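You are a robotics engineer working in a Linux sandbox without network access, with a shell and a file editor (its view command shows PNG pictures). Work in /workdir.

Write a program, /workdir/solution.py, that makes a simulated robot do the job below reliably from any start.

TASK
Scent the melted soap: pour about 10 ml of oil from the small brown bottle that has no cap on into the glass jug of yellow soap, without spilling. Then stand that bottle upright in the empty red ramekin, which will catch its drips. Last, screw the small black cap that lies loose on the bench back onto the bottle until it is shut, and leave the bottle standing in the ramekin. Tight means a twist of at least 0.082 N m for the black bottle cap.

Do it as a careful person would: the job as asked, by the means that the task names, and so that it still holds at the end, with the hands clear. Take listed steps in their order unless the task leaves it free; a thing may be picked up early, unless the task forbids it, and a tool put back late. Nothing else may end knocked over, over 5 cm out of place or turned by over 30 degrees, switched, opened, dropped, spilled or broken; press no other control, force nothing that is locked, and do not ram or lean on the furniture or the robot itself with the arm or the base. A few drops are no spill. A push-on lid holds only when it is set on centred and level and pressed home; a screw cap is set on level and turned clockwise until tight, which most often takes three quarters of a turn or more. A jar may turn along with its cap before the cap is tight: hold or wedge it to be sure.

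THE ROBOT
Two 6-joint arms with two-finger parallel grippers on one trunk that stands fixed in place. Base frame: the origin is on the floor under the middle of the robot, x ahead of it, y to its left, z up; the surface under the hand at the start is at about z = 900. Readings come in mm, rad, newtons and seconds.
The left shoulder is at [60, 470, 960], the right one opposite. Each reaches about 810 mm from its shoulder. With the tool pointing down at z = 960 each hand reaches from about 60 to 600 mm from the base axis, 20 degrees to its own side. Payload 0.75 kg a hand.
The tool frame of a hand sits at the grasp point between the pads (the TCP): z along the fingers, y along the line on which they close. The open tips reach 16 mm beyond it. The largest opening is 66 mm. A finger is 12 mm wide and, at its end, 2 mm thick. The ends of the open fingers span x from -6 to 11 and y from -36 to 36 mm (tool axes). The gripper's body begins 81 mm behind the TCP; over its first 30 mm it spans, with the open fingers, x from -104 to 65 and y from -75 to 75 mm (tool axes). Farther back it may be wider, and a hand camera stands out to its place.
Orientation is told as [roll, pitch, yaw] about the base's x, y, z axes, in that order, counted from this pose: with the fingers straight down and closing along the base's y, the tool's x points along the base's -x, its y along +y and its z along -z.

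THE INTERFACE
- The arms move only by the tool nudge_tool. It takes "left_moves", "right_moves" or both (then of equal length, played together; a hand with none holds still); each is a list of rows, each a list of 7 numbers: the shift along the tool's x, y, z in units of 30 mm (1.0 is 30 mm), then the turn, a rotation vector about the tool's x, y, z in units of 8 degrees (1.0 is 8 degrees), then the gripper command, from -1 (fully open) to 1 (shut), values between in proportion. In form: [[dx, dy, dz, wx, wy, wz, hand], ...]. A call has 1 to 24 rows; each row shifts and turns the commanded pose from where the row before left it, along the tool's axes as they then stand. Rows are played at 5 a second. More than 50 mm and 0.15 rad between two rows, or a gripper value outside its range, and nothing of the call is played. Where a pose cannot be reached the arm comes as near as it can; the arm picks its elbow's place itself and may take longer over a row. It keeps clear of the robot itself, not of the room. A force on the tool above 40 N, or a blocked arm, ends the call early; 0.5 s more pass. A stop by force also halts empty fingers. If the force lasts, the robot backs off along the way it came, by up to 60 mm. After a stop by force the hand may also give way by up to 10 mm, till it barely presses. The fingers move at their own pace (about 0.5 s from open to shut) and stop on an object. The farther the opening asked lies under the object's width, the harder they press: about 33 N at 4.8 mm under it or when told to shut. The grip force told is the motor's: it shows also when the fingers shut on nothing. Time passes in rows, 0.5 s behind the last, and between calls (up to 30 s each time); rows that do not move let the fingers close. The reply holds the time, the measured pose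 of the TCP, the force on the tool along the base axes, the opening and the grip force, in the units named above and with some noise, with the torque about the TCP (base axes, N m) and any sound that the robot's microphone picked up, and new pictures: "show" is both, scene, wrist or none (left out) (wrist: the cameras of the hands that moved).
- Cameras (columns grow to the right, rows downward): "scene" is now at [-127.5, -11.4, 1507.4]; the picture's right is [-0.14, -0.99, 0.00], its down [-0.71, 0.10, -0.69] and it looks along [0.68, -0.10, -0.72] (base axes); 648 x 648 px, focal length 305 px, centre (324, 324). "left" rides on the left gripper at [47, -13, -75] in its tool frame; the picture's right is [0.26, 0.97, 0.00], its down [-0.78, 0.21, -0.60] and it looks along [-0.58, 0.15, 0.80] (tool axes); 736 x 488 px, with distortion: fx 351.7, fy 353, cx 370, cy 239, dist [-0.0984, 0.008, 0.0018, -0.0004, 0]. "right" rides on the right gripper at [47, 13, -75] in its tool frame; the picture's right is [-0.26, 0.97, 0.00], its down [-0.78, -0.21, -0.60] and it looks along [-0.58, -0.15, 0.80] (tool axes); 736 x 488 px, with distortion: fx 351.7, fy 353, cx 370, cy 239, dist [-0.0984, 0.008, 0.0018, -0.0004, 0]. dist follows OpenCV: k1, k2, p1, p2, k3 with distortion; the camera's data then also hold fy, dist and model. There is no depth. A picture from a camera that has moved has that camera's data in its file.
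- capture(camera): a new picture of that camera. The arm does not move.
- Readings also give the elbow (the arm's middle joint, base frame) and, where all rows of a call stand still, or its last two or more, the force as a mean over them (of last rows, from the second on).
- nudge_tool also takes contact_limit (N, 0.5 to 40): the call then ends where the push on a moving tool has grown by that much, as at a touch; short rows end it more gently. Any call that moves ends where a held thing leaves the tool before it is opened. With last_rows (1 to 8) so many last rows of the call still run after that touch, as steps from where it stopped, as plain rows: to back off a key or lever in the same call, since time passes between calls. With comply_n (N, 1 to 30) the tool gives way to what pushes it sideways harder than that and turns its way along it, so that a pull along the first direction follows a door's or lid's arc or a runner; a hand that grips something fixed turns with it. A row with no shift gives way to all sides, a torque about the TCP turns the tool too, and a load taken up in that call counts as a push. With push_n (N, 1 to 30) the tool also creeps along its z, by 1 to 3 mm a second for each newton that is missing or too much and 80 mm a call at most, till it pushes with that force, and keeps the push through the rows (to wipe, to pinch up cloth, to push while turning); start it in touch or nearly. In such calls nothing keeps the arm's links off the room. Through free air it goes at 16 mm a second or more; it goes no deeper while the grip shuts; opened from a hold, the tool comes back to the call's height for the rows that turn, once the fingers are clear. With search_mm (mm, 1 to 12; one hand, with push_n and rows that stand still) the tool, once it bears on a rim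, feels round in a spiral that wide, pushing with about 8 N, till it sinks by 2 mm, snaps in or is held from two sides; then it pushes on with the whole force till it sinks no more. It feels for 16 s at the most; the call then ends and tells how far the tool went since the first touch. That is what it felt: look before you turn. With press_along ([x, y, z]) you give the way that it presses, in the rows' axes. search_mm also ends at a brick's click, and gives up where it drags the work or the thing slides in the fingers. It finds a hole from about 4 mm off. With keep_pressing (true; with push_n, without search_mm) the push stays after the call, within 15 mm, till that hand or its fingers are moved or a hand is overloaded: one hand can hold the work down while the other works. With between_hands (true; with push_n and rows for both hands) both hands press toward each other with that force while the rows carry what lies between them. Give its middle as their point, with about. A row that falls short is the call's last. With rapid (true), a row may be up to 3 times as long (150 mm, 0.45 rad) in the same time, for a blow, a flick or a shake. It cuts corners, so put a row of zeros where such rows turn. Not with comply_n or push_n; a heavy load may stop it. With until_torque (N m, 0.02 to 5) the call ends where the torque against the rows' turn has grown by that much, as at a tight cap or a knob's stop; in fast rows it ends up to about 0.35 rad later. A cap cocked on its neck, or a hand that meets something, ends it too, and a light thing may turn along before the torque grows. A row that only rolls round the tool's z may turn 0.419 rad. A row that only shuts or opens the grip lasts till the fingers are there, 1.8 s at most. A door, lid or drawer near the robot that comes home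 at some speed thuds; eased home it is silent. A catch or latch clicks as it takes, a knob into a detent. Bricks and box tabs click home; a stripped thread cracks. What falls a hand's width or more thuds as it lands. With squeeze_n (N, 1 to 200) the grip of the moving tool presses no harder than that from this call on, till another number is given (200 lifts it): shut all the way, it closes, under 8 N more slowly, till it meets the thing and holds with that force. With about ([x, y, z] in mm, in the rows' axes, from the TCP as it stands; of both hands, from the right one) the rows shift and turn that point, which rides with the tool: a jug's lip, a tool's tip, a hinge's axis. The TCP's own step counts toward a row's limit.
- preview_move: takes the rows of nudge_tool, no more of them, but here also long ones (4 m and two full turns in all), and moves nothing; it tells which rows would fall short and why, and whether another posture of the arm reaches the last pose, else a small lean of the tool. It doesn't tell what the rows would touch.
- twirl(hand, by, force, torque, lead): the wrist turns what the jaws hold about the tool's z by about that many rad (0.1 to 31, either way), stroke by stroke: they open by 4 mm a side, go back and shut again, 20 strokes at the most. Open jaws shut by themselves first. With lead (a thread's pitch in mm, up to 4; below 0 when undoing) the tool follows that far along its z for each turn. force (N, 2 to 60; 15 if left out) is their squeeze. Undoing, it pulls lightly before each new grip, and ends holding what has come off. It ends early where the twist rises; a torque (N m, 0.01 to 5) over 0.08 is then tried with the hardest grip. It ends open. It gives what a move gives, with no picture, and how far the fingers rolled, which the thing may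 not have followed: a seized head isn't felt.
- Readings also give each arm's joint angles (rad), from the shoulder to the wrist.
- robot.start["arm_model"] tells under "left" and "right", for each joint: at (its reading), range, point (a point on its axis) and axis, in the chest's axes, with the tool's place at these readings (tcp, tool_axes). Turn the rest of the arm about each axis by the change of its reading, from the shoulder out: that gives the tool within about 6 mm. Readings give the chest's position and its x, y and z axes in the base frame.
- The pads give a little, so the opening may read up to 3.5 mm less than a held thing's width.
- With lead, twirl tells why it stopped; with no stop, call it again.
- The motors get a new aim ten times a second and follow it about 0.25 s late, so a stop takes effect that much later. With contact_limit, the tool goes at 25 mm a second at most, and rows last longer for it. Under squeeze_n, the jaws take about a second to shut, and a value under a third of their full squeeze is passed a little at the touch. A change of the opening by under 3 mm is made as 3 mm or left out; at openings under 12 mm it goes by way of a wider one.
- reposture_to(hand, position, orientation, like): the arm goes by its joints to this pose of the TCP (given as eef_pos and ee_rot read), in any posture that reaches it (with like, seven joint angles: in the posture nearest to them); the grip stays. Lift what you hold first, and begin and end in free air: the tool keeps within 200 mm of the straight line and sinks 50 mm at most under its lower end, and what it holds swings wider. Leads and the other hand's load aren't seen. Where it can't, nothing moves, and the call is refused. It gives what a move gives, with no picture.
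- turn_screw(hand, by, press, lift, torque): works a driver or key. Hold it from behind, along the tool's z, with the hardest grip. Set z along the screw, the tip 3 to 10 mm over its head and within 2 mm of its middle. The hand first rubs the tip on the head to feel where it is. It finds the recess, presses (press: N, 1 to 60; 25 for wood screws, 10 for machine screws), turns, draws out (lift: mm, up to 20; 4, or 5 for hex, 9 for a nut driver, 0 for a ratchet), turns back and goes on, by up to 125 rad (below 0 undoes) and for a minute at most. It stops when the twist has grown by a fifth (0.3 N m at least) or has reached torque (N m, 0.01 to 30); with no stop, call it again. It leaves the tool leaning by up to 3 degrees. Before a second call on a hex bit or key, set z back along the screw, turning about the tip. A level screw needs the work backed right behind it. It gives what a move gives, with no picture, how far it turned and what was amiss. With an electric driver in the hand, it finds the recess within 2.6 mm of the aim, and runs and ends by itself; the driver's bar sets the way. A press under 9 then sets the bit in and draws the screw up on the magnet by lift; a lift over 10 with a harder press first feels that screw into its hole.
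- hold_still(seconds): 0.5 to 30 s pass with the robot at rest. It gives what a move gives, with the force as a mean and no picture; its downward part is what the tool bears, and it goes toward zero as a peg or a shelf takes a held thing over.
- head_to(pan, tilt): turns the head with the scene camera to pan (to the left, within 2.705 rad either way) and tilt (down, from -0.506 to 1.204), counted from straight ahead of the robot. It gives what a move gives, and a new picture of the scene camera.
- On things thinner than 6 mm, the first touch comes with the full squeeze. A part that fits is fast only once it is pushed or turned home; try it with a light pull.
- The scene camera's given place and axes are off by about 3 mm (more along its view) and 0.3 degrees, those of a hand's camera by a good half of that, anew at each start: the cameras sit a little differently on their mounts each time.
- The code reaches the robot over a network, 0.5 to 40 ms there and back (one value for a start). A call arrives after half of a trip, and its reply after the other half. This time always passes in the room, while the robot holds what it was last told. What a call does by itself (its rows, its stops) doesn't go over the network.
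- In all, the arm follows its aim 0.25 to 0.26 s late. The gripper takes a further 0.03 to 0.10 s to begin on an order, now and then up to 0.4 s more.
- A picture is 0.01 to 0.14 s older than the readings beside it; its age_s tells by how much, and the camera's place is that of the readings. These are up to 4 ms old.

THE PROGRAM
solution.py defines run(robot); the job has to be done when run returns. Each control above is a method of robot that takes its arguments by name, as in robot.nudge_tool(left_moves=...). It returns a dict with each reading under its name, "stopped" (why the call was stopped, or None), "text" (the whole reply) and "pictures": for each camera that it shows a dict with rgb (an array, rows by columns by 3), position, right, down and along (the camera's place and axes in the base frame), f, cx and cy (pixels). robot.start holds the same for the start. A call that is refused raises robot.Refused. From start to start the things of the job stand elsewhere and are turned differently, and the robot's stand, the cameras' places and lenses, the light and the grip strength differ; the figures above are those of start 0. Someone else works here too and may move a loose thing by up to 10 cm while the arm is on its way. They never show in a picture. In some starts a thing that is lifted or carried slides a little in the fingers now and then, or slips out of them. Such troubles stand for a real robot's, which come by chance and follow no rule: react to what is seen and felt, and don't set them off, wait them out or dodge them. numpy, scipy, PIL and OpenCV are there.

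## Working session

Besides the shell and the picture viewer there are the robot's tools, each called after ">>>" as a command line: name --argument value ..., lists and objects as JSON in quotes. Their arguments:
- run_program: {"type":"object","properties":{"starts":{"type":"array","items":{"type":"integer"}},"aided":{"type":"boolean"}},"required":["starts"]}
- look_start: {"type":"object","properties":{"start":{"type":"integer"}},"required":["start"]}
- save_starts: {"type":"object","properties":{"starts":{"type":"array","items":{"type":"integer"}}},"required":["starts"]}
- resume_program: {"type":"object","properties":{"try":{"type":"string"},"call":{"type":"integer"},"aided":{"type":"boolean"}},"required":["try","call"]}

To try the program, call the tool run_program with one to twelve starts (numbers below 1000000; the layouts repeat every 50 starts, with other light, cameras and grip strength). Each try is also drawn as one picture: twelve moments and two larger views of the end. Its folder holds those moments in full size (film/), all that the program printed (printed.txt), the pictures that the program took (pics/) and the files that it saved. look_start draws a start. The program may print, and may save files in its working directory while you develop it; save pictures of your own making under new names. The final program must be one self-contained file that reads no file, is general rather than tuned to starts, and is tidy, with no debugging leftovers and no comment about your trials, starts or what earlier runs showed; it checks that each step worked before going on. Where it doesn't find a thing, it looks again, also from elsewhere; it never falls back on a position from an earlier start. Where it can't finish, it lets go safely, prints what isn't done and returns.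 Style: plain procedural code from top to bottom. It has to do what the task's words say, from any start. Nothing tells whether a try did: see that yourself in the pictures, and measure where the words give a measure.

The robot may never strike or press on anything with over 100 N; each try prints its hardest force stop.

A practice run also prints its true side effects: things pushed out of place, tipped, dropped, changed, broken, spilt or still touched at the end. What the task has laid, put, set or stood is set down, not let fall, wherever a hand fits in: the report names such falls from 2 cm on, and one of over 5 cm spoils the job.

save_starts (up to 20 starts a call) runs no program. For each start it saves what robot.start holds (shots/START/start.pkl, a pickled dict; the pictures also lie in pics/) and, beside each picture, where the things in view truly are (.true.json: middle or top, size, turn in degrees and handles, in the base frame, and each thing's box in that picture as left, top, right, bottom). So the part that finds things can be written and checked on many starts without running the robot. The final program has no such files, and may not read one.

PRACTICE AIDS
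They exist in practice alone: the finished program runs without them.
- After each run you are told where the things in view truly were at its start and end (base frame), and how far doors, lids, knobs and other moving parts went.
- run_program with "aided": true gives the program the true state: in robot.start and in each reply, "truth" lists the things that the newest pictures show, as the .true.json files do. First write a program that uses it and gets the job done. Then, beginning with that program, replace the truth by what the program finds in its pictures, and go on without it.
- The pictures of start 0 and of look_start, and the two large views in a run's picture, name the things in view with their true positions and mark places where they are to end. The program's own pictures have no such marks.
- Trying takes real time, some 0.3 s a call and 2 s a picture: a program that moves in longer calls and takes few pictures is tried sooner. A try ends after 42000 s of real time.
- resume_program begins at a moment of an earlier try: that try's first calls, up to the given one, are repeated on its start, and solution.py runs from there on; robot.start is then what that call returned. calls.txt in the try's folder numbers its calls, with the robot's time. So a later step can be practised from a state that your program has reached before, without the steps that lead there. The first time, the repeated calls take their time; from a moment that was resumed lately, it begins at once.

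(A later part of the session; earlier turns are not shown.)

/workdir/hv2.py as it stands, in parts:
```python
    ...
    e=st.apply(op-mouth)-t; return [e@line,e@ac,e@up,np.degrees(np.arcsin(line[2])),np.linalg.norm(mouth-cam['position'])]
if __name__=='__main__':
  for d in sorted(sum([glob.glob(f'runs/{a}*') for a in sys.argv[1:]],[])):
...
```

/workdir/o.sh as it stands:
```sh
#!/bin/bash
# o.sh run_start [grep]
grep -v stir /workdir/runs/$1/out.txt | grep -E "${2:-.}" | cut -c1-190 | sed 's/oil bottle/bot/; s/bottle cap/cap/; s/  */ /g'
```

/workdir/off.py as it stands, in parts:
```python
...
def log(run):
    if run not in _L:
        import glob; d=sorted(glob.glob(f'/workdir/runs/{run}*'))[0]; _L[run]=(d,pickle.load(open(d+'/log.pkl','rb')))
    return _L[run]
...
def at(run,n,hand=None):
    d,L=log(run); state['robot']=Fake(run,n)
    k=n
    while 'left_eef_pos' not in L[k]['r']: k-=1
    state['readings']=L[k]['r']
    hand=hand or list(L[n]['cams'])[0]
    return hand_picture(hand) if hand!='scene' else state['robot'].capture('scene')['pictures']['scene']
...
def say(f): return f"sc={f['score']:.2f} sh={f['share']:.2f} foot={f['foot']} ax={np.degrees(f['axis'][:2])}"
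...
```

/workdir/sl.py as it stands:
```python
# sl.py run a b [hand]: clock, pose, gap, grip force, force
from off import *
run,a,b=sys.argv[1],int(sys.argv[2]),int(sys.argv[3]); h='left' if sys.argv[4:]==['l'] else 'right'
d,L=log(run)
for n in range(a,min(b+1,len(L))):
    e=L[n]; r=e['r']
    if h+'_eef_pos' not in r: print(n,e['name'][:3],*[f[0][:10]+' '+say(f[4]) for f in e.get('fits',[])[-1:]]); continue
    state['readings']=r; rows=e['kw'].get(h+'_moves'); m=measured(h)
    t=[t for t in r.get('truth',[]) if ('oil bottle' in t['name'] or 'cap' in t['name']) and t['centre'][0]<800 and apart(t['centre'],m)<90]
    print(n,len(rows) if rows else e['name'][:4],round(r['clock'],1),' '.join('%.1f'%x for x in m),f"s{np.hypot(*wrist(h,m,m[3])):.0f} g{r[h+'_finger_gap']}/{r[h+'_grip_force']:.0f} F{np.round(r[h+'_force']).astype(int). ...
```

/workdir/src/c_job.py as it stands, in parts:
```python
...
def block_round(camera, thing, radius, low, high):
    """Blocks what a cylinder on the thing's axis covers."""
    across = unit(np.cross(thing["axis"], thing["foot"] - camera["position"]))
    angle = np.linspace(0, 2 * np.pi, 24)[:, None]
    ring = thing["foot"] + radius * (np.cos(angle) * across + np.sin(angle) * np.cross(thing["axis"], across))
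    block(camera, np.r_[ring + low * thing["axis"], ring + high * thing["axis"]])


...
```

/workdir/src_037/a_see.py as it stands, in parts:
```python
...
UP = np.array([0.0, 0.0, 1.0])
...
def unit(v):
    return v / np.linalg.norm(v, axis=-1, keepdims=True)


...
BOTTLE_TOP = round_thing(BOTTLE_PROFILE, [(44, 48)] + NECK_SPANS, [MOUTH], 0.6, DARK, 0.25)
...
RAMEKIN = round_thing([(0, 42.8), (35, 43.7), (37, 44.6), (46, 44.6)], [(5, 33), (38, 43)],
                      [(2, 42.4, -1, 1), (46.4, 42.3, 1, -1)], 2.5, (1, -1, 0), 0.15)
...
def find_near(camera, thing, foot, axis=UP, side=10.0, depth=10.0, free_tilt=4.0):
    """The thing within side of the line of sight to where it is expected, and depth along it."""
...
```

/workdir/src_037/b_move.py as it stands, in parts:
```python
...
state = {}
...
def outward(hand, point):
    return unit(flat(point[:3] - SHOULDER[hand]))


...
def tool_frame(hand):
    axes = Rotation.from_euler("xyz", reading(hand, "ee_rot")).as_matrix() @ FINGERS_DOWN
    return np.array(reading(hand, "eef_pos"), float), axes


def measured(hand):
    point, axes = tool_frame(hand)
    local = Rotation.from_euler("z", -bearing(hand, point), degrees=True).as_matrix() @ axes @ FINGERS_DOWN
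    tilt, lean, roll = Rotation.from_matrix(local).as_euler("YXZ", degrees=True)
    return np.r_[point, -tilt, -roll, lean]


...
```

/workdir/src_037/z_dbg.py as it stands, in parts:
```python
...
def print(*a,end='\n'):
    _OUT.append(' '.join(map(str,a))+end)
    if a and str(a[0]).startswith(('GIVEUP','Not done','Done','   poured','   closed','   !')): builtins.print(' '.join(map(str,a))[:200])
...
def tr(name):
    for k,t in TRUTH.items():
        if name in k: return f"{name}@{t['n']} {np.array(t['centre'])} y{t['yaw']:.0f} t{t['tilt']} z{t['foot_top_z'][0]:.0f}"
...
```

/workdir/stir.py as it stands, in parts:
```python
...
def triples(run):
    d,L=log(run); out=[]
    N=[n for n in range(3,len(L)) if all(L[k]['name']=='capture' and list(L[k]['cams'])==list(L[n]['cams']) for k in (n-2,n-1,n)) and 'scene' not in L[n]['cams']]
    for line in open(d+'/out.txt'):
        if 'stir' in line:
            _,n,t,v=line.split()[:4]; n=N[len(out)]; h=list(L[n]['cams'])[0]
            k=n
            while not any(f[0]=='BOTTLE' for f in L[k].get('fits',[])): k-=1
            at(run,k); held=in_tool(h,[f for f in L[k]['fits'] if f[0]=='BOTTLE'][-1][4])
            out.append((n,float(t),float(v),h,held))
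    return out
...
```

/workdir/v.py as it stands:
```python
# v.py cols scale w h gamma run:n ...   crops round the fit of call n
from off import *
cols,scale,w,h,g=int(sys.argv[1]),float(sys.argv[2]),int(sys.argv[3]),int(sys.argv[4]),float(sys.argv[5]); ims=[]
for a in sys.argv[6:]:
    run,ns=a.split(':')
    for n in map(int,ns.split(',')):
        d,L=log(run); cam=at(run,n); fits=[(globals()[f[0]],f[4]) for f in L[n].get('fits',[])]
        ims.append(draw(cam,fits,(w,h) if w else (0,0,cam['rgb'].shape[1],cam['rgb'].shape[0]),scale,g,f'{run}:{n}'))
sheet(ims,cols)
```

```bash
cd /workdir && ./o.sh 038_start19 'BOTTLE |miss|poured|!' | grep -v scene | awk '{print}' | cut -c1-120 | sed -n '5,40p'; echo; ./o.sh 038_start21 'BOTTLE |miss|poured|!' | grep -v scene | cut -c1-120 | sed -n '26,44p'; python v.py 3 0.8 0 0 0.7 038_start25:156,158,169
```

```text
 fit#14 BOTTLE sc=0.86 sh=0.92 foot=[440.9 6.4 909.8] d=[-1.6 -0.1 -0.2] ax=[3.2 1.3]
 fit#17 BOTTLE sc=0.83 sh=0.88 foot=[ 396.3 -49.1 1025. ] d=[-0.5 0.2 -0.2] ax=[3.5 1.2]
 fit#20 BOTTLE sc=0.76 sh=0.97 foot=[ 637.1 -68.3 1036.4] d=[ 0.3 -0.4 0.5] ax=[-8.6 -8.2]
 fit#23 BOTTLE sc=0.70 sh=0.92 foot=[ 637.2 -35.5 1040.7] d=[ 0.3 0.1 -0. ] ax=[ 1.1 -47.1]
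 fit#27 BOTTLE sc=0.71 sh=0.85 foot=[ 642.8 -29.1 1052. ] d=[ 0. 0.3 -0.1] ax=[ -5. -54.4]
 fit#31 BOTTLE sc=0.71 sh=0.86 foot=[ 643.7 -29.1 1053.2] d=[0.2 0.3 0. ] ax=[ -5.8 -54.7]
 fit#35 BOTTLE sc=0.77 sh=0.86 foot=[ 644. -29.1 1053.2] d=[0.1 0.2 0.1] ax=[ -6.4 -55. ]
 fit#39 BOTTLE sc=0.70 sh=0.85 foot=[ 645. -28.4 1054.9] d=[0.2 0.1 0.1] ax=[ -7.2 -55.4]
 fit#43 BOTTLE sc=0.66 sh=0.86 foot=[ 644.9 -28.5 1055. ] d=[0.1 0.2 0.1] ax=[ -7.8 -55.5]
 fit#47 BOTTLE sc=0.62 sh=0.91 foot=[ 645.9 -28.9 1056.7] d=[ 0.1 -0. 0.2] ax=[ -8.7 -55.8]
 fit#51 BOTTLE sc=0.64 sh=0.91 foot=[ 647.1 -28.2 1058.1] d=[ 0.4 0.2 -0.1] ax=[ -9.8 -55.8]
 fit#55 BOTTLE sc=0.75 sh=0.89 foot=[ 647.2 -28.5 1058.1] d=[0. 0.4 0.1] ax=[-10.7 -55.8]
 fit#59 BOTTLE sc=0.69 sh=0.86 foot=[ 648.3 -28.8 1059.3] d=[ 0.1 0.2 -0.1] ax=[-11.9 -55.8]
 fit#63 BOTTLE sc=0.70 sh=0.87 foot=[ 649. -28.5 1061. ] d=[0.1 0.1 0.1] ax=[-12.8 -55.7]
 fit#67 BOTTLE sc=0.74 sh=0.88 foot=[ 649. -28. 1062.2] d=[-0.3 0.2 0.1] ax=[-13.6 -55.6]
 fit#71 BOTTLE sc=0.76 sh=0.90 foot=[ 650.6 -28.9 1063.2] d=[-0.2 0.2 0.1] ax=[-15.1 -55.2]
 fit#75 BOTTLE sc=0.79 sh=0.90 foot=[ 651.7 -29.2 1064.4] d=[-0.2 0.3 0.1] ax=[-16.2 -55. ]
 fit#79 BOTTLE sc=0.81 sh=0.91 foot=[ 653. -29.7 1065.6] d=[-0.1 0.3 0.1] ax=[-17.7 -54.5]
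 fit#83 BOTTLE sc=0.83 sh=0.93 foot=[ 653. -29.2 1066.7] d=[-0.3 0.2 0.1] ax=[-18.5 -54.1]
 poured 84.0 7 92.8 60.0 bot@85 [ 637. -60. 1064.] y-10 t91 z1045
 fit#115 BOTTLE sc=0.60 sh=0.57 foot=[ 306.6 -466.8 1097.7] d=[ 1.7 1. -5.4] ax=[-1.6 -2.3]
 fit#118 BOTTLE sc=0.69 sh=0.64 foot=[ 350.9 -121.9 963.8] d=[ 1.6 1. -0.9] ax=[ 1. -2.9]
 fit#120 BOTTLE sc=0.71 sh=0.71 foot=[ 357.3 -102.2 965.9] d=[ 1.2 1.6 -1.2] ax=[-1.2 -5.1]
 !miss stand_bottle the bottle slid in the fingers
 fit#145 BOTTLE sc=1.00 sh=0.97 foot=[ 466.3 -180.2 898.8] d=[-2.3 -1.1 -1. ] ax=[ 2.2 -0.8]
 fit#148 BOTTLE sc=0.99 sh=0.90 foot=[ 467.4 -181.1 899.8] d=[ 1.1 -0.8 1. ] ax=[ 2.2 -0.7]
 fit#150 BOTTLE sc=1.00 sh=0.95 foot=[ 467.9 -181.1 899.5] d=[ 0.5 -0. -0.3] ax=[ 2.3 -0.6]
 fit#153 BOTTLE sc=0.76 sh=0.94 foot=[ 468.3 -180.7 899.7] d=[0.4 0.4 0.3] ax=[ 1.8 -0.9]
 fit#156 BOTTLE sc=0.79 sh=0.95 foot=[ 469.1 -182.8 909.7] d=[-0.2 -1. 0.1] ax=[ 2.4 -0.5]
 fit#160 BOTTLE sc=0.86 sh=1.00 foot=[ 411.4 -222.8 1027.3] d=[ 0.2 -0.1 0.3] ax=[ 2. -1.]
 fit#163 BOTTLE sc=0.75 sh=0.90 foot=[ 347.7 -124.9 965.6] d=[-0.4 -0. -0.3] ax=[3.2 0.1]
 fit#165 BOTTLE sc=0.71 sh=0.88 foot=[ 355.5 -104.2 966.3] d=[-0.1 -0.1 0.1] ax=[3.8 0.8]

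 fit#96 BOTTLE sc=0.83 sh=0.88 foot=[ 701.2 -62.1 1060.9] d=[-0.2 0.3 0.5] ax=[-13.9 -55.5]
 fit#100 BOTTLE sc=0.77 sh=0.85 foot=[ 701.5 -61.8 1062. ] d=[-0.1 0.4 0.6] ax=[-14.6 -55.4]
 fit#104 BOTTLE sc=0.79 sh=0.92 foot=[ 702.6 -62. 1063.9] d=[-0.2 0.3 0.1] ax=[-15.7 -55.1]
 fit#108 BOTTLE sc=0.76 sh=0.91 foot=[ 702.4 -61.3 1064.9] d=[-0.2 0.3 0.1] ax=[-16. -55.]
 poured 82.5 7 91.5 69.0 bot@110 [ 683. -89. 1065.] y162 t91 z1042
 fit#139 BOTTLE sc=0.65 sh=0.87 foot=[ 303.1 -470.3 1091. ] d=[-0.6 0. -9.3] ax=[-1.3 -0.8]
 !miss stand_bottle the bottle slid in the fingers
 fit#160 BOTTLE sc=0.99 sh=0.98 foot=[ 454.6 -169.2 896.6] d=[-1.7 2.3 -1.8] ax=[1.3 0.6]
 fit#163 BOTTLE sc=1.00 sh=0.93 foot=[ 455.6 -170.8 897.9] d=[ 1. -1.6 1.3] ax=[1. 0.6]
 fit#165 BOTTLE sc=0.99 sh=0.94 foot=[ 456.9 -171.1 898.1] d=[ 1.2 -0.3 0.2] ax=[1.2 0.6]
 fit#169 BOTTLE sc=0.74 sh=0.93 foot=[ 456.9 -171.5 898.4] d=[ 0.1 -0.4 0.3] ax=[0.8 0.5]
 fit#172 BOTTLE sc=0.87 sh=0.94 foot=[ 454.2 -170.6 906.6] d=[-2. 1.7 0.2] ax=[1.8 1.3]
 !174 ['stopped in row 4 (right hand): the held thing left the tool; the commanded pose is now the measured one']
 !miss stand_bottle stopped in row 4 (right hand): the held thing left the tool; the commanded pose is now the measured 
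 fit#185 BOTTLE sc=1.00 sh=0.98 foot=[ 427.3 -185.9 896.5] d=[-3.3 2.8 -1.9] ax=[1.4 0.6]
 fit#188 BOTTLE sc=1.00 sh=0.95 foot=[ 428.9 -187.8 898. ] d=[ 1.7 -1.9 1.4] ax=[1.1 0.5]
 fit#190 BOTTLE sc=1.00 sh=0.92 foot=[ 430.1 -188.2 898.1] d=[ 1.1 -0.4 0.1] ax=[1. 0.6]
 fit#194 BOTTLE sc=0.76 sh=0.94 foot=[ 430.3 -189. 898.4] d=[ 0.3 -0.9 0.3] ax=[0.9 0.7]
 fit#197 BOTTLE sc=0.78 sh=0.99 foot=[ 426. -185.7 907.6] d=[-1.9 2.7 0. ] ax=[1.2 1.2]
```

View /workdir/m.png

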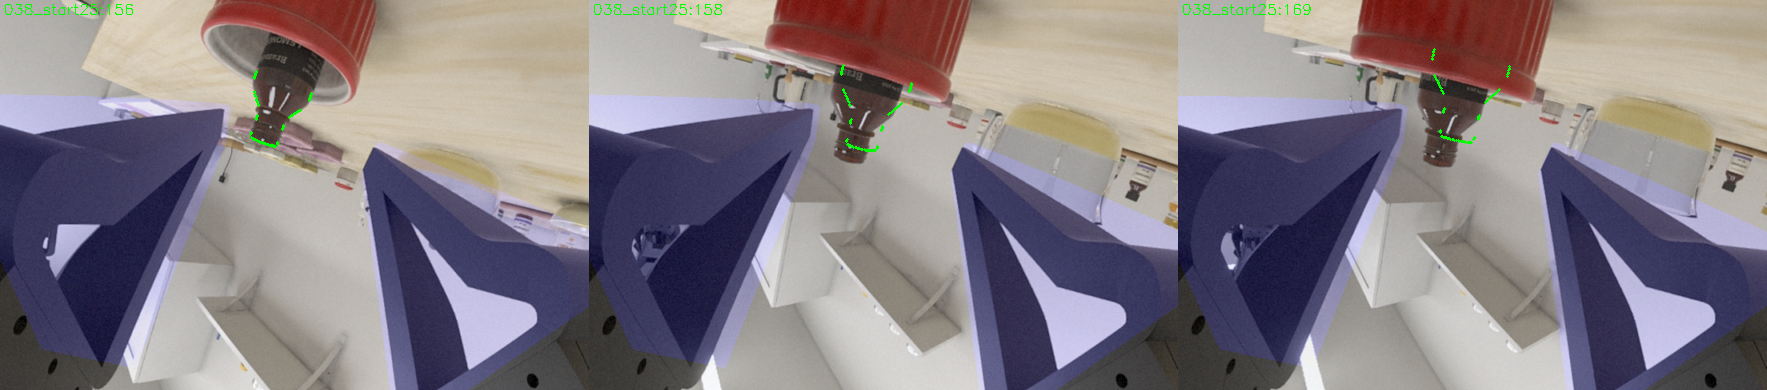

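```bash
cd /workdir && cat off.py; python - <<'E'
from off import *
d,L=log('038_start25')
for n in (156,158,169,180,191):
    cam=at('038_start25',n); name,foot,a,k,f=L[n]['fits'][-1]
    print(n,measured('left').round(1),'exp',foot.round(1),a[1:])
    for side in (12,20,30,40):
        g=find_near(cam,BOTTLE_TOP,foot,a[0],side,side,4); print('   ',side,say(g))
E
python sl.py 038_start25 153 158 l; for s in 17 26 23; do ./o.sh 038_start$s | grep -B7 '!miss'; done
```

```text
# offline helpers: load the code base and replay pictures of a run
import pickle,sys
src=''.join(open(f'/workdir/src/{n}.py').read() for n in ('a_see','b_move','c_job'))
exec(src)
np.set_printoptions(suppress=True,linewidth=220,precision=1)
_L={}
def log(run):
    if run not in _L:
        import glob; d=sorted(glob.glob(f'/workdir/runs/{run}*'))[0]; _L[run]=(d,pickle.load(open(d+'/log.pkl','rb')))
    return _L[run]
class Fake:
    def __init__(s,run,n): s.run,s.n=run,n
    def capture(s,camera):
        d,L=log(s.run); c=dict(L[s.n]['cams'][camera]); c['rgb']=cv2.imread(f'{d}/L{s.n:03d}_{camera}.png')[...,::-1].copy()
        return dict(L[s.n]['r'],pictures={camera:c})
def at(run,n,hand=None):
    d,L=log(run); state['robot']=Fake(run,n)
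    k=n
    while 'left_eef_pos' not in L[k]['r']: k-=1
    state['readings']=L[k]['r']
    hand=hand or list(L[n]['cams'])[0]
    return hand_picture(hand) if hand!='scene' else state['robot'].capture('scene')['pictures']['scene']
def truth(run,n,name):
    d,L=log(run)
    for k in range(n,-1,-1):
        for t in L[k]['r'].get('truth',[]):
            if name in t['name']: return t
def draw(cam,fits,box=None,scale=3,gamma=.6,text=''):
    img=(255*(cam['rgb'][...,::-1]/255.)**gamma).astype(np.uint8).copy()
    if 'blocked' in cam: img[cam['blocked']>0,0]=np.minimum(img[cam['blocked']>0,0],200)+40
    if box is None or len(box)==2:
        t,f=fits[0]; c=project(cam,f['foot']+f['axis']*t['middle']).astype(int); w,h=box or (110,110)
        c=np.clip(c,(w,h),(img.shape[1]-w,img.shape[0]-h)); box=(c[0]-w,c[1]-h,c[0]+w,c[1]+h)
    img=cv2.resize(img[box[1]:box[3],box[0]:box[2]],None,fx=scale,fy=scale,interpolation=cv2.INTER_CUBIC)
    for (t,f),col in zip(fits,[(0,255,0),(0,255,255),(255,0,255)]):
        for p in (project(cam,outline(cam,t,f['foot'],f['axis'])[0])+.5-box[:2])*scale: cv2.circle(img,(int(p[0]),int(p[1])),1,col,-1)
    cv2.putText(img,text,(3,14),0,.5,(0,255,0),1)
    return img
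def sheet(ims,cols):
    h=max(i.shape[0] for i in ims); w=max(i.shape[1] for i in ims); W=np.zeros((h*((len(ims)+cols-1)//cols),w*cols,3),np.uint8)
    for k,i in enumerate(ims): W[h*(k//cols):h*(k//cols)+i.shape[0],w*(k%cols):w*(k%cols)+i.shape[1]]=i
    cv2.imwrite('/workdir/m.png',W)
def say(f): return f"sc={f['score']:.2f} sh={f['share']:.2f} foot={f['foot']} ax={np.degrees(f['axis'][:2])}"
CAP_FROM_BELOW=CAP
CAPPED=capped_bottle(0)
156 [325.2 -47.6 991.5  55.1   0.6   0.5] exp [ 367.3 -126.8  900.9] (36, 24, 4.0)
    12 sc=0.88 sh=0.87 foot=[ 354.9 -110.4  899.2] ax=[-7.1 -3.5]
    20 sc=0.88 sh=0.87 foot=[ 354.9 -110.4  899.2] ax=[-7.1 -3.5]
    30 sc=0.88 sh=0.87 foot=[ 354.9 -110.4  899.2] ax=[-7.1 -3.5]
    40 sc=0.88 sh=0.89 foot=[ 354.7 -110.   899.4] ax=[-7.2 -3.4]
158 [317.7 -61.3 967.3  70.1   5.4   0.1] exp [ 354.7 -110.   899.4] (12, 12, 4.0)
    12 sc=0.22 sh=0.09 foot=[ 336.7 -109.3  891.6] ax=[-4.3 -2. ]
    20 sc=0.99 sh=0.86 foot=[ 335.8 -114.2  899.5] ax=[-5.8 -3.1]
    30 sc=0.99 sh=0.86 foot=[ 335.8 -114.2  899.5] ax=[-5.8 -3.1]
    40 sc=0.91 sh=0.85 foot=[ 335.4 -113.4  899.4] ax=[-5.8 -3.2]
169 [316.9 -60.5 965.3  70.6   7.7   0.3] exp [ 355.2 -110.2  899.2] (12, 12, 4.0)
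    12 sc=0.20 sh=0.32 foot=[334.1 -98.4 883.8] ax=[-5.  -1.4]
    20 sc=1.00 sh=0.93 foot=[ 335.4 -115.4  899.5] ax=[-6.2 -2.6]
    30 sc=1.00 sh=0.93 foot=[ 335.4 -115.4  899.5] ax=[-6.2 -2.6]
    40 sc=1.00 sh=0.94 foot=[ 335.5 -115.6  899.6] ax=[-6.3 -2.6]
180 [317.1 -60.  968.4  71.1   8.4   0.1] exp [ 354.4 -110.2  899.6] (12, 12, 4.0)
    12 sc=0.34 sh=0.23 foot=[ 339.7 -103.2  891.5] ax=[-10.9  -5.3]
    20 sc=1.00 sh=0.89 foot=[ 335.5 -115.1  899.3] ax=[-6.3 -2.6]
    30 sc=1.00 sh=0.89 foot=[ 335.5 -115.1  899.3] ax=[-6.3 -2.6]
    40 sc=1.00 sh=0.90 foot=[ 335.3 -114.8  899.2] ax=[-6.2 -2.6]
191 [314.6 -63.1 967.9  70.8   8.9   0.3] exp [ 354.6 -110.5  898.6] (12, 12, 4.0)
    12 sc=0.38 sh=0.35 foot=[ 352.5 -134.1  889.2] ax=[-7.1 -2.3]
    20 sc=0.97 sh=0.84 foot=[ 335.8 -115.3  899.9] ax=[-6.3 -2.6]
    30 sc=0.97 sh=0.84 foot=[ 335.8 -115.3  899.9] ax=[-6.3 -2.6]
    40 sc=0.93 sh=0.84 foot=[ 335.8 -115.5  899.9] ax=[-6.4 -2.6]
153 3 160.6 300.9 470.2 1150.8 15.5 0.0 -0.1 s427 g54.2/0 F[-7,0,-10] tw-0.02
154 22 165.7 308.3 -21.7 1048.1 54.4 0.6 0.5 s439 g54.2/0 F[-8,13,-3] tw-0.05
155 4 167.1 325.2 -47.6 991.5 55.1 0.6 0.5 s442 g54.2/0 F[-7,14,0] tw-0.05 tle:367,-94,908t0
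156 cap BOTTLE_TOP sc=0.88 sh=0.89 foot=[ 354.7 -110.   899.4] ax=[-7.2 -3.4]
157 5 168.9 317.7 -61.3 967.3 70.1 5.4 0.1 s409 g54.2/0 F[3,-4,6] tw-0.06 tle:367,-94,908t0
158 cap BOTTLE_TOP sc=0.22 sh=0.09 foot=[ 336.7 -109.3  891.6] ax=[-4.3 -2. ]
 scene#86 RAMEKIN 0.90 [464.2 201.2]
 scene#88 RAMEKIN 0.90 [464.2 201.4]
 scene#88 CAP 1.00 [ 541.1 -200.6]
 scene#88 RAMEKIN 0.90 [464.2 201.4]
 fit#92 RAMEKIN sc=1.00 sh=1.00 foot=[465.9 194.5 899.6] d=[ 1.8 -6.8 -0.4] ax=[1.4 0.2]
 scene#93 RAMEKIN 0.90 [464.2 201.3]
 fit#96 RAMEKIN sc=0.08 sh=0.07 foot=[475.2 196. 884.4] d=[ 9.3 1.4 -15.3] ax=[0. 0.]
 !miss slide_ramekin the ramekin was lost from sight
 scene#86 RAMEKIN 0.93 [453. 113.6]
 scene#88 RAMEKIN 0.93 [453. 113.6]
 scene#88 CAP 1.00 [ 525.4 -283.1]
 scene#88 RAMEKIN 0.93 [453. 113.6]
 fit#92 RAMEKIN sc=0.91 sh=1.00 foot=[455.2 114.5 901.3] d=[2.1 0.8 1.3] ax=[-2.1 -2.5]
 scene#93 RAMEKIN 0.93 [453. 113.5]
 fit#96 RAMEKIN sc=0.08 sh=0.03 foot=[447.9 105.9 922. ] d=[-7.2 -8.5 20.7] ax=[0. 0.]
 !miss slide_ramekin the ramekin was lost from sight
KEPT at 126
 scene#126 CAP 1.00 [ 535.2 -199.9]
 fit#130 CAP sc=1.00 sh=1.00 foot=[ 533.3 -203.1 894.7] d=[-4.4 -0.4 -0.6] ax=[ 2.5 -1. ]
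 scene#131 CAP 0.96 [ 535. -199.9]
 fit#133 CAP sc=0.99 sh=1.00 foot=[ 534.1 -202.7 895.1] d=[0.8 0.4 0.5] ax=[ 2.8 -1. ]
 fit#135 CAP sc=0.91 sh=1.00 foot=[ 534.6 -202.3 895.6] d=[0.6 0.4 0.5] ax=[ 3.6 -0.7]
 fit#140 CAP sc=0.96 sh=1.00 foot=[ 534.6 -202.3 895.4] d=[-0. 0.1 -0.2] ax=[ 3.7 -0.7]
 !miss fetch_cap the fingers did not shut on it
--
 hover [ 0.1 -0.8 0. ] 21.1 true [-8. 8. 12.7] t0/1 dyaw-48
 sunk 0 0 8.5
 TRUE bot@233 [358. -92. 948.] y-135 t0 z908 ramekin@233 [365. -95. 923.] y143 t0 z900 cap@233 [351. -84. 995.] y177 t3 z987
 sunk wiggled [-5.6 8.4 0.2]
 fit#239 CAP_OPENING sc=0.71 sh=0.91 foot=[ 337.6 -118.8 995.1] d=[ 8.9 -23.7 12.6] ax=[-7.2 -3.5]
 fit#241 CAP_OPENING sc=0.71 sh=1.00 foot=[ 337.2 -118.7 995.4] d=[ 8.5 -23.6 12.9] ax=[-7.1 -3.4]
 fit#243 CAP_OPENING sc=0.71 sh=1.00 foot=[ 336.8 -118.4 995.1] d=[ 8.1 -23.3 12.5] ax=[-7.1 -3.2]
 !miss cap_bottle the cap's opening is not seen over the neck
```

```bash
cd /workdir && ./o.sh 038_start25 'RAMEKIN sc|TRUE' ; python - <<'E'
from off import *
import glob
for d in sorted(glob.glob('runs/03[4-8]_*')):
    run=d[5:]; _,L=log(run); o=[]
    for n,e in enumerate(L):
        if 'left' in e['cams'] and e['name']=='capture':
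            for f in e.get('fits',[]):
                if f[0]=='BOTTLE_TOP':
                    out=outward('left',f[1]); dd=f[4]['foot']-f[1]; o.append('%.0f,%.0f,%.0f'%(dd@out,dd@np.cross(UP,out),dd[2])+('' if f[4]['score']>.5 else '?')); ax=f[4]['axis']
    if o: print(run[1:].replace('_start',':'),' | '.join(o[1:5]),' slant %.0f,%.0f'%tuple(np.degrees([ax@out,ax@np.cross(UP,out)])))
d,L=log('038_start25')
for n in (154,155,157,165,166,168): print(n,np.round(L[n]['r']['left_joint angles'],2).tolist())
E
```

```text
 fit#88 RAMEKIN sc=0.65 sh=0.40 foot=[453.3 118.6 897.8] d=[-16.9 -3.4 -2.2] ax=[-0.5 -0.3]
 fit#92 RAMEKIN sc=0.68 sh=0.46 foot=[459. 106.4 897.2] d=[ 5.7 -12.3 -0.6] ax=[-0.4 -0.5]
 fit#94 RAMEKIN sc=0.61 sh=0.59 foot=[464.7 100.5 893. ] d=[ 5.7 -5.9 -4.2] ax=[-0.6 -1.9]
 TRUE bot@124 [367. -94. 947.] y-93 t0 z908 ramekin@124 [ 366. -101. 923.] y56 t0 z900 cap@124 [ 554. -242. 908.] y-91 t0 z900
34:0 -4,-5,0 | 1,3,-1 | -6,-0,-3 | -3,-4,-2  slant -3,-0
34:3 -5,6,3 | -3,2,-2 | 2,1,-0 | -3,-1,-2  slant -5,3
34:4 -4,-10,1 | -5,7,-2 | -4,0,-3 | 1,-1,1  slant -3,-4
34:43 -3,-3,1 | -3,0,-1 | 0,-1,0 | -4,-2,-2  slant -0,0
34:5 -5,1,3 | -3,2,-1 | -4,-0,-3 | -1,-2,-1  slant -3,-4
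36:0 -5,-5,1 | -0,2,-1 | -5,0,-3 | -2,-3,-2  slant -2,1
36:12 -2,0,1 | 2,-1,0 | -6,-1,-4 | 0,-4,0  slant -1,0
36:2 -2,7,2 | 3,-9,1 | -3,-0,-1 | -0,-2,-0  slant -1,-0
36:43 -3,-3,1 | 2,0,0 | -2,-2,-0 | -6,-1,-5  slant -1,-1
36:7 -4,4,4 | 3,3,1 | -1,-2,-0 | -4,-2,-3  slant -3,4
36:8 -7,0,1 | 3,1,0 | -8,-1,-4 | 0,-2,-1  slant -1,-1
37:14 -10,-4,1 | 1,6,-1 | -5,0,-4 | -1,-6,-1  slant -4,1
37:15 -8,4,1 | 5,2,-0 | -5,-1,-3 | -1,-1,-1  slant -1,-4
37:16 -7,-2,2 | 4,1,1 | -6,-1,-2 | -1,-1,-1  slant -0,-1
37:32 -1,-10,1 | -3,7,-2 | -5,-1,-4 | 1,-5,1  slant -4,1
37:8 -4,-0,2 | -0,1,-0 | -7,-1,-4 | 0,-1,0  slant -1,-1
37:9 -6,-4,2 | 1,1,0 | -2,-2,-2 | 1,-1,1  slant -2,-5
38:17 -6,-1,3 | 2,0,1 | -4,-1,-2 | -0,-3,-0  slant -2,1
38:18 -7,-6,2 | -4,4,-3 | -6,0,-4 | 1,-5,1  slant -2,2
38:19 -3,-12,2 | -3,3,-2 | -5,0,-3 | -6,-3,-4  slant -1,-1
38:20 -2,-5,2 | 2,-1,0 | -4,-1,-2 | -2,-1,-1  slant -3,-1
38:21 -11,9,2 | 4,4,1 | -5,-1,-3 | 2,-2,0  slant -3,-0
38:22 -6,9,2 | 2,1,-0 | -3,-1,-2 | -2,-4,-2  slant -3,-0
38:23 -1,-10,0 | 1,-1,0 | -9,2,-5 | -9,-2,-6  slant -2,-4
38:24 -4,-7,2 | -5,6,-2 | -7,0,-4 | 2,-3,1  slant -3,-3
38:25 -9,-16,-8? | -21,-3,-2 | -20,-13,-15? | -21,-4,-1  slant -1,-7
38:26 -26,4,1 | 3,2,1 | -4,1,-3 | -0,-2,-1  slant -2,-6
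38:38 -5,-9,0 | 1,2,-1 | -5,-3,-4 | 1,-2,1  slant -3,3
154 [1.11, 0.14, 0.0, 1.72, -0.04, 0.34, 0.03]
155 [1.1, 0.3, 0.0, 1.7, -0.06, 0.18, 0.05]
157 [1.12, 0.37, 0.0, 1.85, 0.01, -0.3, -0.11]
165 [1.1, 0.14, 0.0, 1.72, -0.03, 0.33, -0.08]
166 [1.1, 0.29, 0.0, 1.7, -0.06, 0.18, -0.04]
168 [1.12, 0.38, 0.0, 1.86, 0.02, -0.33, -0.15]
```

```bash
cd /workdir && cat > t1.py <<'E'
from off import *
import glob
from multiprocessing import Pool
def one(d):
    run=d[5:]; _,L=log(run); o=[]; ax=None
    for n,e in enumerate(L):
        if 'left' in e['cams'] and e['name']=='capture':
            for f in e.get('fits',[]):
                out=outward('left',f[1]); side=np.cross(UP,out)
                if f[0]=='BOTTLE_TOP' and ax is None: ax=np.degrees([f[4]['axis']@out,f[4]['axis']@side])
                if f[0]=='RAMEKIN' and len(o)<3:
                    cam=at(run,n); g0=f[4]
                    g=find_near(cam,RAMEKIN,f[1],UP if not o else g['axis'],f[2][1],f[2][2],4)
                    o.append('%.2f/%.2f>%.2f/%.2f %.0f,%.0f'%(g0['score'],g0['share'],g['score'],g['share'],*np.degrees([g['axis']@out,g['axis']@side])))
    if o and ax is not None: return run[1:].replace('_start',':')+' '+' | '.join(o).replace('0.','.').replace('1.00','1')+' slant %.0f,%.0f'%tuple(ax)
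if __name__=='__main__':
    for r in Pool(4).map(one,sorted(glob.glob('runs/03[4-8]_*'))):
        if r: print(r)
E
python t1.py; nproc
```

```text
34:0 1/1>1/1 0,1 | .97/1>1/1 -0,1 | 1/1>1/1 -1,1 slant -1,0
34:3 .94/1>1/1 -0,4 | .94/1>.98/1 -0,4 | .98/1>1/1 -1,4 slant -1,5
34:4 .97/1>.97/1 -1,-2 | .99/1>1/1 -1,-2 | 1/1>.97/1 -2,-2 slant -0,-2
34:5 1/1>1/1 -0,-2 | .04/.00>.04/.00 0,-2 | .99/1>1/1 0,-2 slant -0,-1
36:0 .97/1>.97/1 0,1 | .99/1>1/1 -0,1 | .98/1>1/1 -1,1 slant -1,0
36:12 1/1>1/1 2,0 | 1/1>1/1 2,0 | 1/1>1/1 2,0 slant -0,-1
36:2 1/1>1/1 3,0 | .99/1>1/1 4,0 | 1/1>1/1 3,0 slant -0,-1
36:7 .90/.99>1/1 1,5 | .96/1>1/1 2,5 | .98/1>1/1 1,5 slant -0,3
36:8 1/1>1/1 1,-1 | .97/1>1/1 1,-1 | 1/1>1/1 0,-1 slant -0,-1
37:14 1/1>1/1 -1,1 | .99/1>1/1 -2,1 | 1/1>1/1 -2,1 slant -1,2
37:15 1/1>1/1 2,-2 | .92/1>1/1 2,-2 | .92/1>1/1 1,-2 slant -0,-2
37:16 1/1>1/1 2,-1 | 1/1>.99/1 2,-1 | .98/1>1/1 2,-1 slant 0,-1
37:32 1/1>1/1 -1,-1 | 1/1>1/1 -2,-0 | .99/1>1/1 -2,-0 slant -1,-1
37:8 1/1>1/1 1,-1 | .97/1>1/1 1,-1 | 1/1>1/1 0,-1 slant -0,-1
37:9 .93/1>1/1 2,-4 | .84/1>1/1 2,-3 | .94/1>1/1 1,-3 slant -0,-4
38:17 1/1>1/1 1,1 | .08/.07>.09/.03 1,1 | .99/1>1/1 1,1 slant -0,1
38:18 1/1>1/1 -0,1 | .91/.99>1/1 -1,2 | .90/1>1/1 -1,2 slant -0,2
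38:19 .99/1>.99/1 -0,-1 | 1/1>.98/1 -0,-1 | .99/1>1/1 -1,-1 slant -0,-1
38:20 1/1>1/1 2,-0 | 1/1>.97/1 1,0 | 1/1>.99/1 1,0 slant -0,-0
38:21 .99/1>.99/1 0,2 | .99/1>1/1 0,3 | .96/1>1/1 0,3 slant -0,2
38:22 1/1>1/1 1,1 | 1/1>1/1 1,2 | .99/1>1/1 0,2 slant -0,1
38:23 .89/1>1/1 1,-5 | .89/1>1/1 1,-4 | .96/1>1/1 0,-5 slant -0,-5
38:24 1/1>1/1 -1,-1 | .99/1>1/1 -1,-1 | 1/1>.99/1 -2,-1 slant -0,-1
38:25 .65/.40>.88/1 2,-8 | .68/.46>1/1 2,-8 | .61/.59>1/1 1,-8 slant -0,-8
38:26 .91/1>1/1 0,-4 | .08/.03>.08/.02 0,-4 | .97/1>1/.99 0,-4 slant -0,0
38:38 1/1>1/1 -0,2 | .97/1>.96/1 -0,2 | 1/1>1/1 -1,2 slant -1,2
2
```

```bash
cd /workdir && ./o.sh 038_start23 | sed -n '/!miss fetch/,/!miss cap_b/p' | grep -v scene | tail -32; python sl.py 038_start23 136 143; python sl.py 038_start23 222 242 | grep -v cap\ 
```

```text
 fit#157 CAP sc=0.99 sh=1.00 foot=[ 536.6 -213.5 895.6] d=[ 0.4 -0.1 0.2] ax=[ 3.9 -0.3]
 fit#160 CAP sc=0.95 sh=1.00 foot=[ 536.9 -213.6 895.6] d=[ 0.3 -0.1 0. ] ax=[ 4.1 -0.4]
 fit#163 CAP sc=0.86 sh=1.00 foot=[ 535.5 -214.4 906.8] d=[ 0.7 0.4 -0.5] ax=[ 3.7 -0.5]
 fit#180 BOTTLE_TOP sc=0.97 sh=0.92 foot=[355.1 -99.8 904.1] d=[-2.4 6.8 -4.1] ax=[-4.4 -2.2]
 fit#182 BOTTLE_TOP sc=0.98 sh=0.93 foot=[ 345.7 -103.5 904.1] d=[-9.4 -3.7 0. ] ax=[-3.2 -1.7]
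 fit#184 BOTTLE_TOP sc=0.91 sh=0.87 foot=[ 345.1 -105.3 904.3] d=[-0.6 -1.9 0.2] ax=[-5.2 -0.2]
 fit#186 BOTTLE_TOP sc=0.84 sh=0.63 foot=[343.2 -95.9 899.3] d=[-2. 9.4 -5. ] ax=[-6.8 -2.3]
 fit#191 BOTTLE_TOP sc=0.94 sh=0.67 foot=[337.7 -88.7 893.3] d=[-5.6 6.9 -6.1] ax=[-7.6 -4. ]
 TRUE bot@192 [358. -92. 948.] y-136 t0 z908 ramekin@192 [365. -95. 923.] y143 t0 z900 cap@192 [ 464. -251. 908.] y-95 t0 z900
KEPT at 192
 fit#196 CAP sc=0.93 sh=0.94 foot=[ 461.8 -255.9 899.7] d=[-4.4 -1.2 4. ] ax=[3.3 0.5]
 fit#199 CAP sc=0.94 sh=0.92 foot=[ 462.2 -255.1 899.7] d=[0.5 0.8 0. ] ax=[3.3 0.3]
 fit#201 CAP sc=0.90 sh=0.89 foot=[ 462.7 -255.1 899.6] d=[ 0.5 -0.1 -0.1] ax=[3.1 0.7]
 fit#203 CAP sc=0.84 sh=0.86 foot=[ 463.5 -255.1 899.2] d=[ 0.8 0.1 -0.4] ax=[3.1 0.6]
 fit#206 CAP sc=0.81 sh=1.00 foot=[ 463.7 -254.3 911.2] d=[-0.5 0.8 -0.2] ax=[3.3 1.5]
 fit#209 CAP sc=0.72 sh=1.00 foot=[ 362.6 -110.8 1029.2] d=[-0.3 -0.1 -0.2] ax=[3.7 1.9]
 fit#210 BOTTLE_FROM_ABOVE sc=0.96 sh=0.74 foot=[ 355.5 -101.2 906.9] d=[-7.2 -1.6 -0.3] ax=[2.8 1.7]
 fit#212 BOTTLE_FROM_ABOVE sc=0.78 sh=0.70 foot=[ 355.8 -102.3 905.2] d=[ 0.3 -1.1 -1.7] ax=[2.8 1.7]
KEPT at 213
 fit#214 CAP_OPENING sc=1.00 sh=1.00 foot=[ 334.7 -106.1 991. ] d=[ 6.1 -11. 8.5] ax=[-5.3 -3. ]
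 hover [-8.4 9.7 0. ] 20.1 true [ 2. -1. 11.7] t0/2 dyaw-49
 fit#219 CAP_OPENING sc=1.00 sh=1.00 foot=[327.5 -96.2 991.8] d=[-1.1 -1.1 9.3] ax=[-4.5 -2.3]
 hover [-1.5 -0.3 0. ] 21.3 true [-6. 8. 13.7] t0/1 dyaw-47
 fit#224 CAP_OPENING sc=1.00 sh=1.00 foot=[326. -95.7 991.5] d=[-2.6 -0.6 8.9] ax=[-4.7 -2.3]
 hover [ 0.1 -0.8 0. ] 21.1 true [-8. 8. 12.7] t0/1 dyaw-48
 sunk 0 0 8.5
 TRUE bot@233 [358. -92. 948.] y-135 t0 z908 ramekin@233 [365. -95. 923.] y143 t0 z900 cap@233 [351. -84. 995.] y177 t3 z987
 sunk wiggled [-5.6 8.4 0.2]
 fit#239 CAP_OPENING sc=0.71 sh=0.91 foot=[ 337.6 -118.8 995.1] d=[ 8.9 -23.7 12.6] ax=[-7.2 -3.5]
 fit#241 CAP_OPENING sc=0.71 sh=1.00 foot=[ 337.2 -118.7 995.4] d=[ 8.5 -23.6 12.9] ax=[-7.1 -3.4]
 fit#243 CAP_OPENING sc=0.71 sh=1.00 foot=[ 336.8 -118.4 995.1] d=[ 8.1 -23.3 12.5] ax=[-7.1 -3.2]
 !miss cap_bottle the cap's opening is not seen over the neck
136 3 137.0 532.1 -206.2 916.1 22.6 5.5 -0.2 s485 g44.4/0 F[-15,-7,-1] tw-0.01 cap:534,-199,900t0
137 3 138.1 532.0 -204.3 917.2 22.8 5.4 -0.2 s485 g44.4/0 F[-15,-9,-2] tw0.03 cap:534,-199,900t0
138 3 139.2 531.6 -204.1 916.2 22.9 5.4 -0.4 s484 g44.4/0 F[1,0,4] tw-0.04 cap:534,-199,900t0
139 3 140.9 530.9 -203.1 916.0 22.9 5.2 -0.3 s484 g46.7/0 F[5,5,4] tw0.09 cap:534,-199,900t0
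140 cap CAP sc=0.96 sh=1.00 foot=[ 534.6 -202.3  895.4] ax=[ 3.7 -0.7]
141 3 142.2 530.9 -207.9 916.4 22.3 5.3 -0.2 s484 g25.1/27 F[1,0,5] tw-0.06 cap:533,-202,900t25
142 hold 143.3 531.0 -207.9 916.3 22.3 5.3 -0.2 s484 g25.1/26 F[2,1,5] tw0.02 cap:533,-202,900t25
143 2 144.2 531.2 -209.2 915.9 22.1 5.3 -0.3 s484 g25.1/26 F[3,2,-2] tw-0.02 cap:533,-203,900t25
222 2 227.9 353.1 -89.5 1023.1 -2.5 112.5 0.6 s555 g21.2/27 F[7,8,-2] tw0.03 tle:358,-92,908t0 cap:351,-84,1000t1
223 2 228.8 352.1 -88.7 1023.0 -2.5 112.6 0.6 s555 g21.2/27 F[13,16,4] tw0.04 tle:358,-92,908t0 cap:350,-84,1000t1
225 2 229.8 351.7 -89.5 1023.1 -2.6 112.6 0.7 s555 g21.2/27 F[6,10,-1] tw-0.01 tle:358,-92,908t0 cap:350,-84,1000t1
226 2 230.7 351.7 -89.5 1023.1 -2.6 112.6 0.7 s555 g21.2/27 F[1,3,-3] tw0.02 tle:358,-92,908t0 cap:350,-84,1000t1
227 2 231.7 352.3 -88.7 1022.9 -2.5 112.6 0.6 s555 g21.2/27 F[11,15,6] tw0.00 tle:358,-92,908t0 cap:350,-84,1000t1
228 2 232.6 352.4 -89.6 1023.2 -2.7 112.7 0.6 s555 g21.2/28 F[2,4,-5] tw-0.06 tle:358,-92,908t0 cap:350,-85,1000t1
229 2 233.5 352.7 -89.3 1014.7 -3.8 112.7 0.6 s555 g21.2/27 F[-7,-9,-3] tw-0.02 tle:358,-92,908t0 cap:350,-85,991t2
230 2 234.4 353.1 -89.2 1010.3 -4.2 112.7 0.6 s555 g21.2/27 F[-5,-7,2] tw-0.04 tle:358,-92,908t0 cap:351,-85,987t3
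231 2 235.3 353.2 -89.1 1010.4 -4.4 112.7 0.5 s555 g21.2/27 F[-10,-13,1] tw-0.02 tle:358,-92,908t0 cap:351,-85,987t3
232 2 236.2 353.3 -89.0 1010.4 -4.5 112.7 0.6 s556 g21.2/27 F[-6,-7,9] tw-0.03 tle:358,-92,908t0 cap:351,-84,987t3
233 cap
234 2 237.2 353.6 -88.5 1010.5 -4.7 112.7 0.5 s557 g21.2/27 F[0,0,13] tw-0.03 tle:358,-92,908t0 cap:351,-84,987t3
235 2 238.1 354.0 -89.2 1010.3 -4.8 112.7 1.2 s557 g21.2/26 F[-9,0,6] tw-0.02 tle:358,-92,908t0 cap:352,-85,987t3
236 5 239.6 356.2 -91.2 1010.6 -4.9 142.0 1.3 s557 g21.2/27 F[-2,5,11] tw0.07 tle:358,-92,908t0 cap:353,-87,987t4
237 2 240.6 360.8 -100.1 1015.9 -4.8 142.3 0.7 s556 g21.2/27 F[4,6,-5] tw0.07 tle:358,-92,908t0 cap:358,-96,992t3
238 5 242.1 360.8 -100.6 1017.5 -4.7 112.9 0.7 s556 g21.2/26 F[17,20,6] tw-0.06 tle:358,-92,908t0 cap:358,-96,994t3
240 2 243.0 360.6 -100.8 1018.3 -4.6 112.9 0.6 s556 g21.2/28 F[7,8,-4] tw-0.05 tle:358,-92,908t0 cap:358,-96,995t3
242 2 244.0 360.5 -100.9 1018.3 -4.7 112.9 0.7 s556 g21.2/27 F[6,8,-3] tw-0.02 tle:358,-92,908t0 cap:358,-96,995t3
```

```bash
cd /workdir && python - <<'E'
from off import *
import glob,re
for d in sorted(glob.glob('runs/03[4-8]_*')):
    t=open(d+'/out.txt').read()
    m=re.search(r'hover \[(.*?)\] (\S+) true \[(.*?)\]',t)
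    if not m: continue
    miss=np.array(m[1].split(),float); tr=np.array(m[3].split(),float)
    line=unit(np.array([0.62,-0.78,0])); ac=np.cross(UP,line)
    sh=re.findall(r'BOTTLE_TOP sc=(\S+) sh=(\S+)',t[:m.start()])[-2:]
    sunk=re.findall(r'sunk (\S+) (\S+) (\S+)\n',t)
    print(d[6:].replace('_start',':'),'along: right-cam err %.1f, after left %.1f | across %.1f, %.1f | h est %s true %.1f'%(tr@line,(tr+miss)@line,tr@ac,(tr+miss)@ac,m[2],tr[2]),[s[1] for s in sh],[s[2] for s in sunk])
d,L=log('038_start23')
for n in (135,136,137,138,139,141):
    e=L[n]; print(n,e['kw'].get('right_moves') and np.round(np.array(e['kw']['right_moves']).sum(0)*[30,30,30,8,8,8,1],1), np.round(e['r'].get('right_joint angles',0),3).tolist())
print(L[140]['r'].keys(), L[140]['cams']['right']['position']); state['readings']=L[139]['r']; p,a=tool_frame('right'); print(p+a@[47,13,-75])
E
```

```text
34:0 along: right-cam err -3.4, after left -3.4 | across -1.1, -2.2 | h est 11.3 true 10.7 ['0.73', '0.86'] []
34:3 along: right-cam err -2.6, after left 0.2 | across -1.7, -0.5 | h est 6.2 true 7.7 ['0.77', '0.89'] []
34:4 along: right-cam err 1.4, after left 0.9 | across 0.2, -0.8 | h est 8.2 true 9.7 ['0.74', '0.89'] []
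34:43 along: right-cam err 0.0, after left -1.7 | across 0.0, -1.2 | h est 10.9 true 10.7 ['0.64', '0.75'] []
34:5 along: right-cam err 2.3, after left -0.7 | across -1.9, -1.5 | h est 9.8 true 10.7 ['0.59', '0.82'] []
36:0 along: right-cam err -2.8, after left -3.0 | across -0.3, -0.8 | h est 12.0 true 8.7 ['0.70', '0.86'] ['2.7', '-7.9']
36:12 along: right-cam err 1.2, after left -1.0 | across 1.6, -0.1 | h est 11.0 true 9.7 ['0.66', '0.88'] ['1.8', '-10.1']
36:2 along: right-cam err -2.3, after left 1.0 | across -4.5, -2.3 | h est 8.7 true 9.7 ['0.66', '0.88'] ['-8.4']
36:43 along: right-cam err 0.8, after left -3.4 | across -0.6, -1.1 | h est 10.7 true 7.7 ['0.64', '0.73'] ['2.0']
36:7 along: right-cam err 0.5, after left 2.4 | across 2.2, -0.4 | h est 4.6 true 6.7 ['0.70', '0.86'] ['0.4', '-1.9']
36:8 along: right-cam err 0.3, after left 0.0 | across -2.8, -1.4 | h est 15.3 true 14.7 ['0.67', '0.88'] ['-0.4']
37:14 along: right-cam err -0.3, after left 0.0 | across 2.8, 0.2 | h est 9.5 true 8.7 ['0.71', '0.84'] ['0.9', '-0.6']
37:15 along: right-cam err 2.8, after left 2.1 | across 0.3, -0.4 | h est 10.8 true 10.7 ['0.66', '0.83'] ['-9.4']
37:16 along: right-cam err -2.2, after left 0.5 | across 0.5, -1.1 | h est 10.6 true 10.7 ['0.67', '0.87'] ['-1.0']
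37:32 along: right-cam err 0.0, after left 2.9 | across 0.0, -1.0 | h est 10.8 true 11.7 ['0.73', '0.90'] ['-1.5']
37:8 along: right-cam err -0.8, after left 0.9 | across 0.6, -1.2 | h est 13.8 true 13.7 ['0.70', '0.91'] ['-1.0']
37:9 along: right-cam err -2.0, after left 2.7 | across -0.9, -1.4 | h est 11.8 true 13.7 ['0.70', '0.91'] ['-1.6']
38:17 along: right-cam err 1.9, after left 1.8 | across 2.3, -0.2 | h est 14.3 true 14.7 ['0.64', '0.83'] ['-0.8']
38:18 along: right-cam err 1.4, after left 1.5 | across 0.2, -1.5 | h est 14.1 true 14.7 ['0.57', '0.79'] ['0.3']
38:19 along: right-cam err -0.6, after left -7.3 | across -0.8, -1.8 | h est 16.0 true 10.7 ['0.74', '0.80'] ['4.2', '1.5', '-0.7', '-0.3']
38:20 along: right-cam err 1.4, after left 0.7 | across 0.2, -2.1 | h est 10.9 true 12.7 ['0.68', '0.82'] ['-0.6']
38:21 along: right-cam err -1.6, after left 2.5 | across 1.2, -1.2 | h est 10.5 true 11.7 ['0.66', '0.86'] ['-0.8', '-0.6', '0.1']
38:22 along: right-cam err -0.8, after left 0.8 | across 0.6, -0.5 | h est 13.1 true 12.7 ['0.64', '0.84'] ['-0.6']
38:23 along: right-cam err 2.0, after left -10.8 | across 0.9, 0.4 | h est 20.1 true 11.7 ['0.63', '0.67'] ['8.5', '-8.7']
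38:24 along: right-cam err -1.6, after left 2.3 | across 1.2, -0.5 | h est 11.5 true 11.7 ['0.63', '0.82'] ['-0.4']
38:26 along: right-cam err 0.8, after left 2.4 | across -0.6, -1.1 | h est 10.1 true 10.7 ['0.74', '0.93'] ['-0.8', '-9.0']
38:38 along: right-cam err -0.2, after left 2.3 | across 1.4, -0.7 | h est 12.8 true 13.7 ['0.72', '0.86'] ['-1.0']
135 None 0
136 [-0.8  0.7  9.5  0.   0.6 -0.1 -1.2] [0.511, 0.445, 0.0, 1.482, -0.007, 0.82, 0.103]
137 [ 0.3  4.3 -0.3 -0.2 -0.1 -0.4 -1.2] [0.513, 0.445, 0.0, 1.48, -0.005, 0.82, 0.099]
138 [ 5.1 -1.   3.4  0.1  0.4  0.  -1.2] [0.517, 0.445, 0.0, 1.484, -0.009, 0.813, 0.103]
139 [ 1.7 -4.  -0.4  0.2  0.6  0.4 -1.2] [0.517, 0.445, 0.0, 1.484, -0.007, 0.815, 0.094]
141 [0. 0. 0. 0. 0. 0. 3.] [0.51, 0.442, 0.0, 1.485, -0.003, 0.827, 0.096]
dict_keys(['stopped', 'text', 'taken', 'truth']) [ 460.6 -222.2  967.4]
[ 460.3 -222.9  967.3]
```

```bash
cd /workdir && ./o.sh 038_start19 'BOTTLE_TOP' | tail -3; ./o.sh 038_start22 'BOTTLE_TOP' | tail -1; n19=$(./o.sh 038_start19 'BOTTLE_TOP' | tail -1 | sed 's/.*#\([0-9]*\).*/\1/'); n22=$(./o.sh 038_start22 'BOTTLE_TOP' | tail -1 | sed 's/.*#\([0-9]*\).*/\1/'); python v.py 3 2.4 110 100 0.55 038_start23:191 038_start19:$n19 038_start22:$n22
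```

```text
 fit#186 BOTTLE_TOP sc=0.94 sh=0.93 foot=[348.4 -95.4 909. ] d=[ 0.8 4.3 -2. ] ax=[-1.7 2. ]
 fit#188 BOTTLE_TOP sc=0.84 sh=0.74 foot=[346.2 -90.8 905.7] d=[-2.2 4.6 -3.3] ax=[-1.5 1.1]
 fit#193 BOTTLE_TOP sc=1.00 sh=0.80 foot=[339.3 -87.2 901.4] d=[-5.8 4.2 -4.5] ax=[-1.5 0.7]
 fit#178 BOTTLE_TOP sc=0.98 sh=0.84 foot=[369. -63.7 908.7] d=[-4. -0.4 -1.7] ax=[-1.7 2.2]
```

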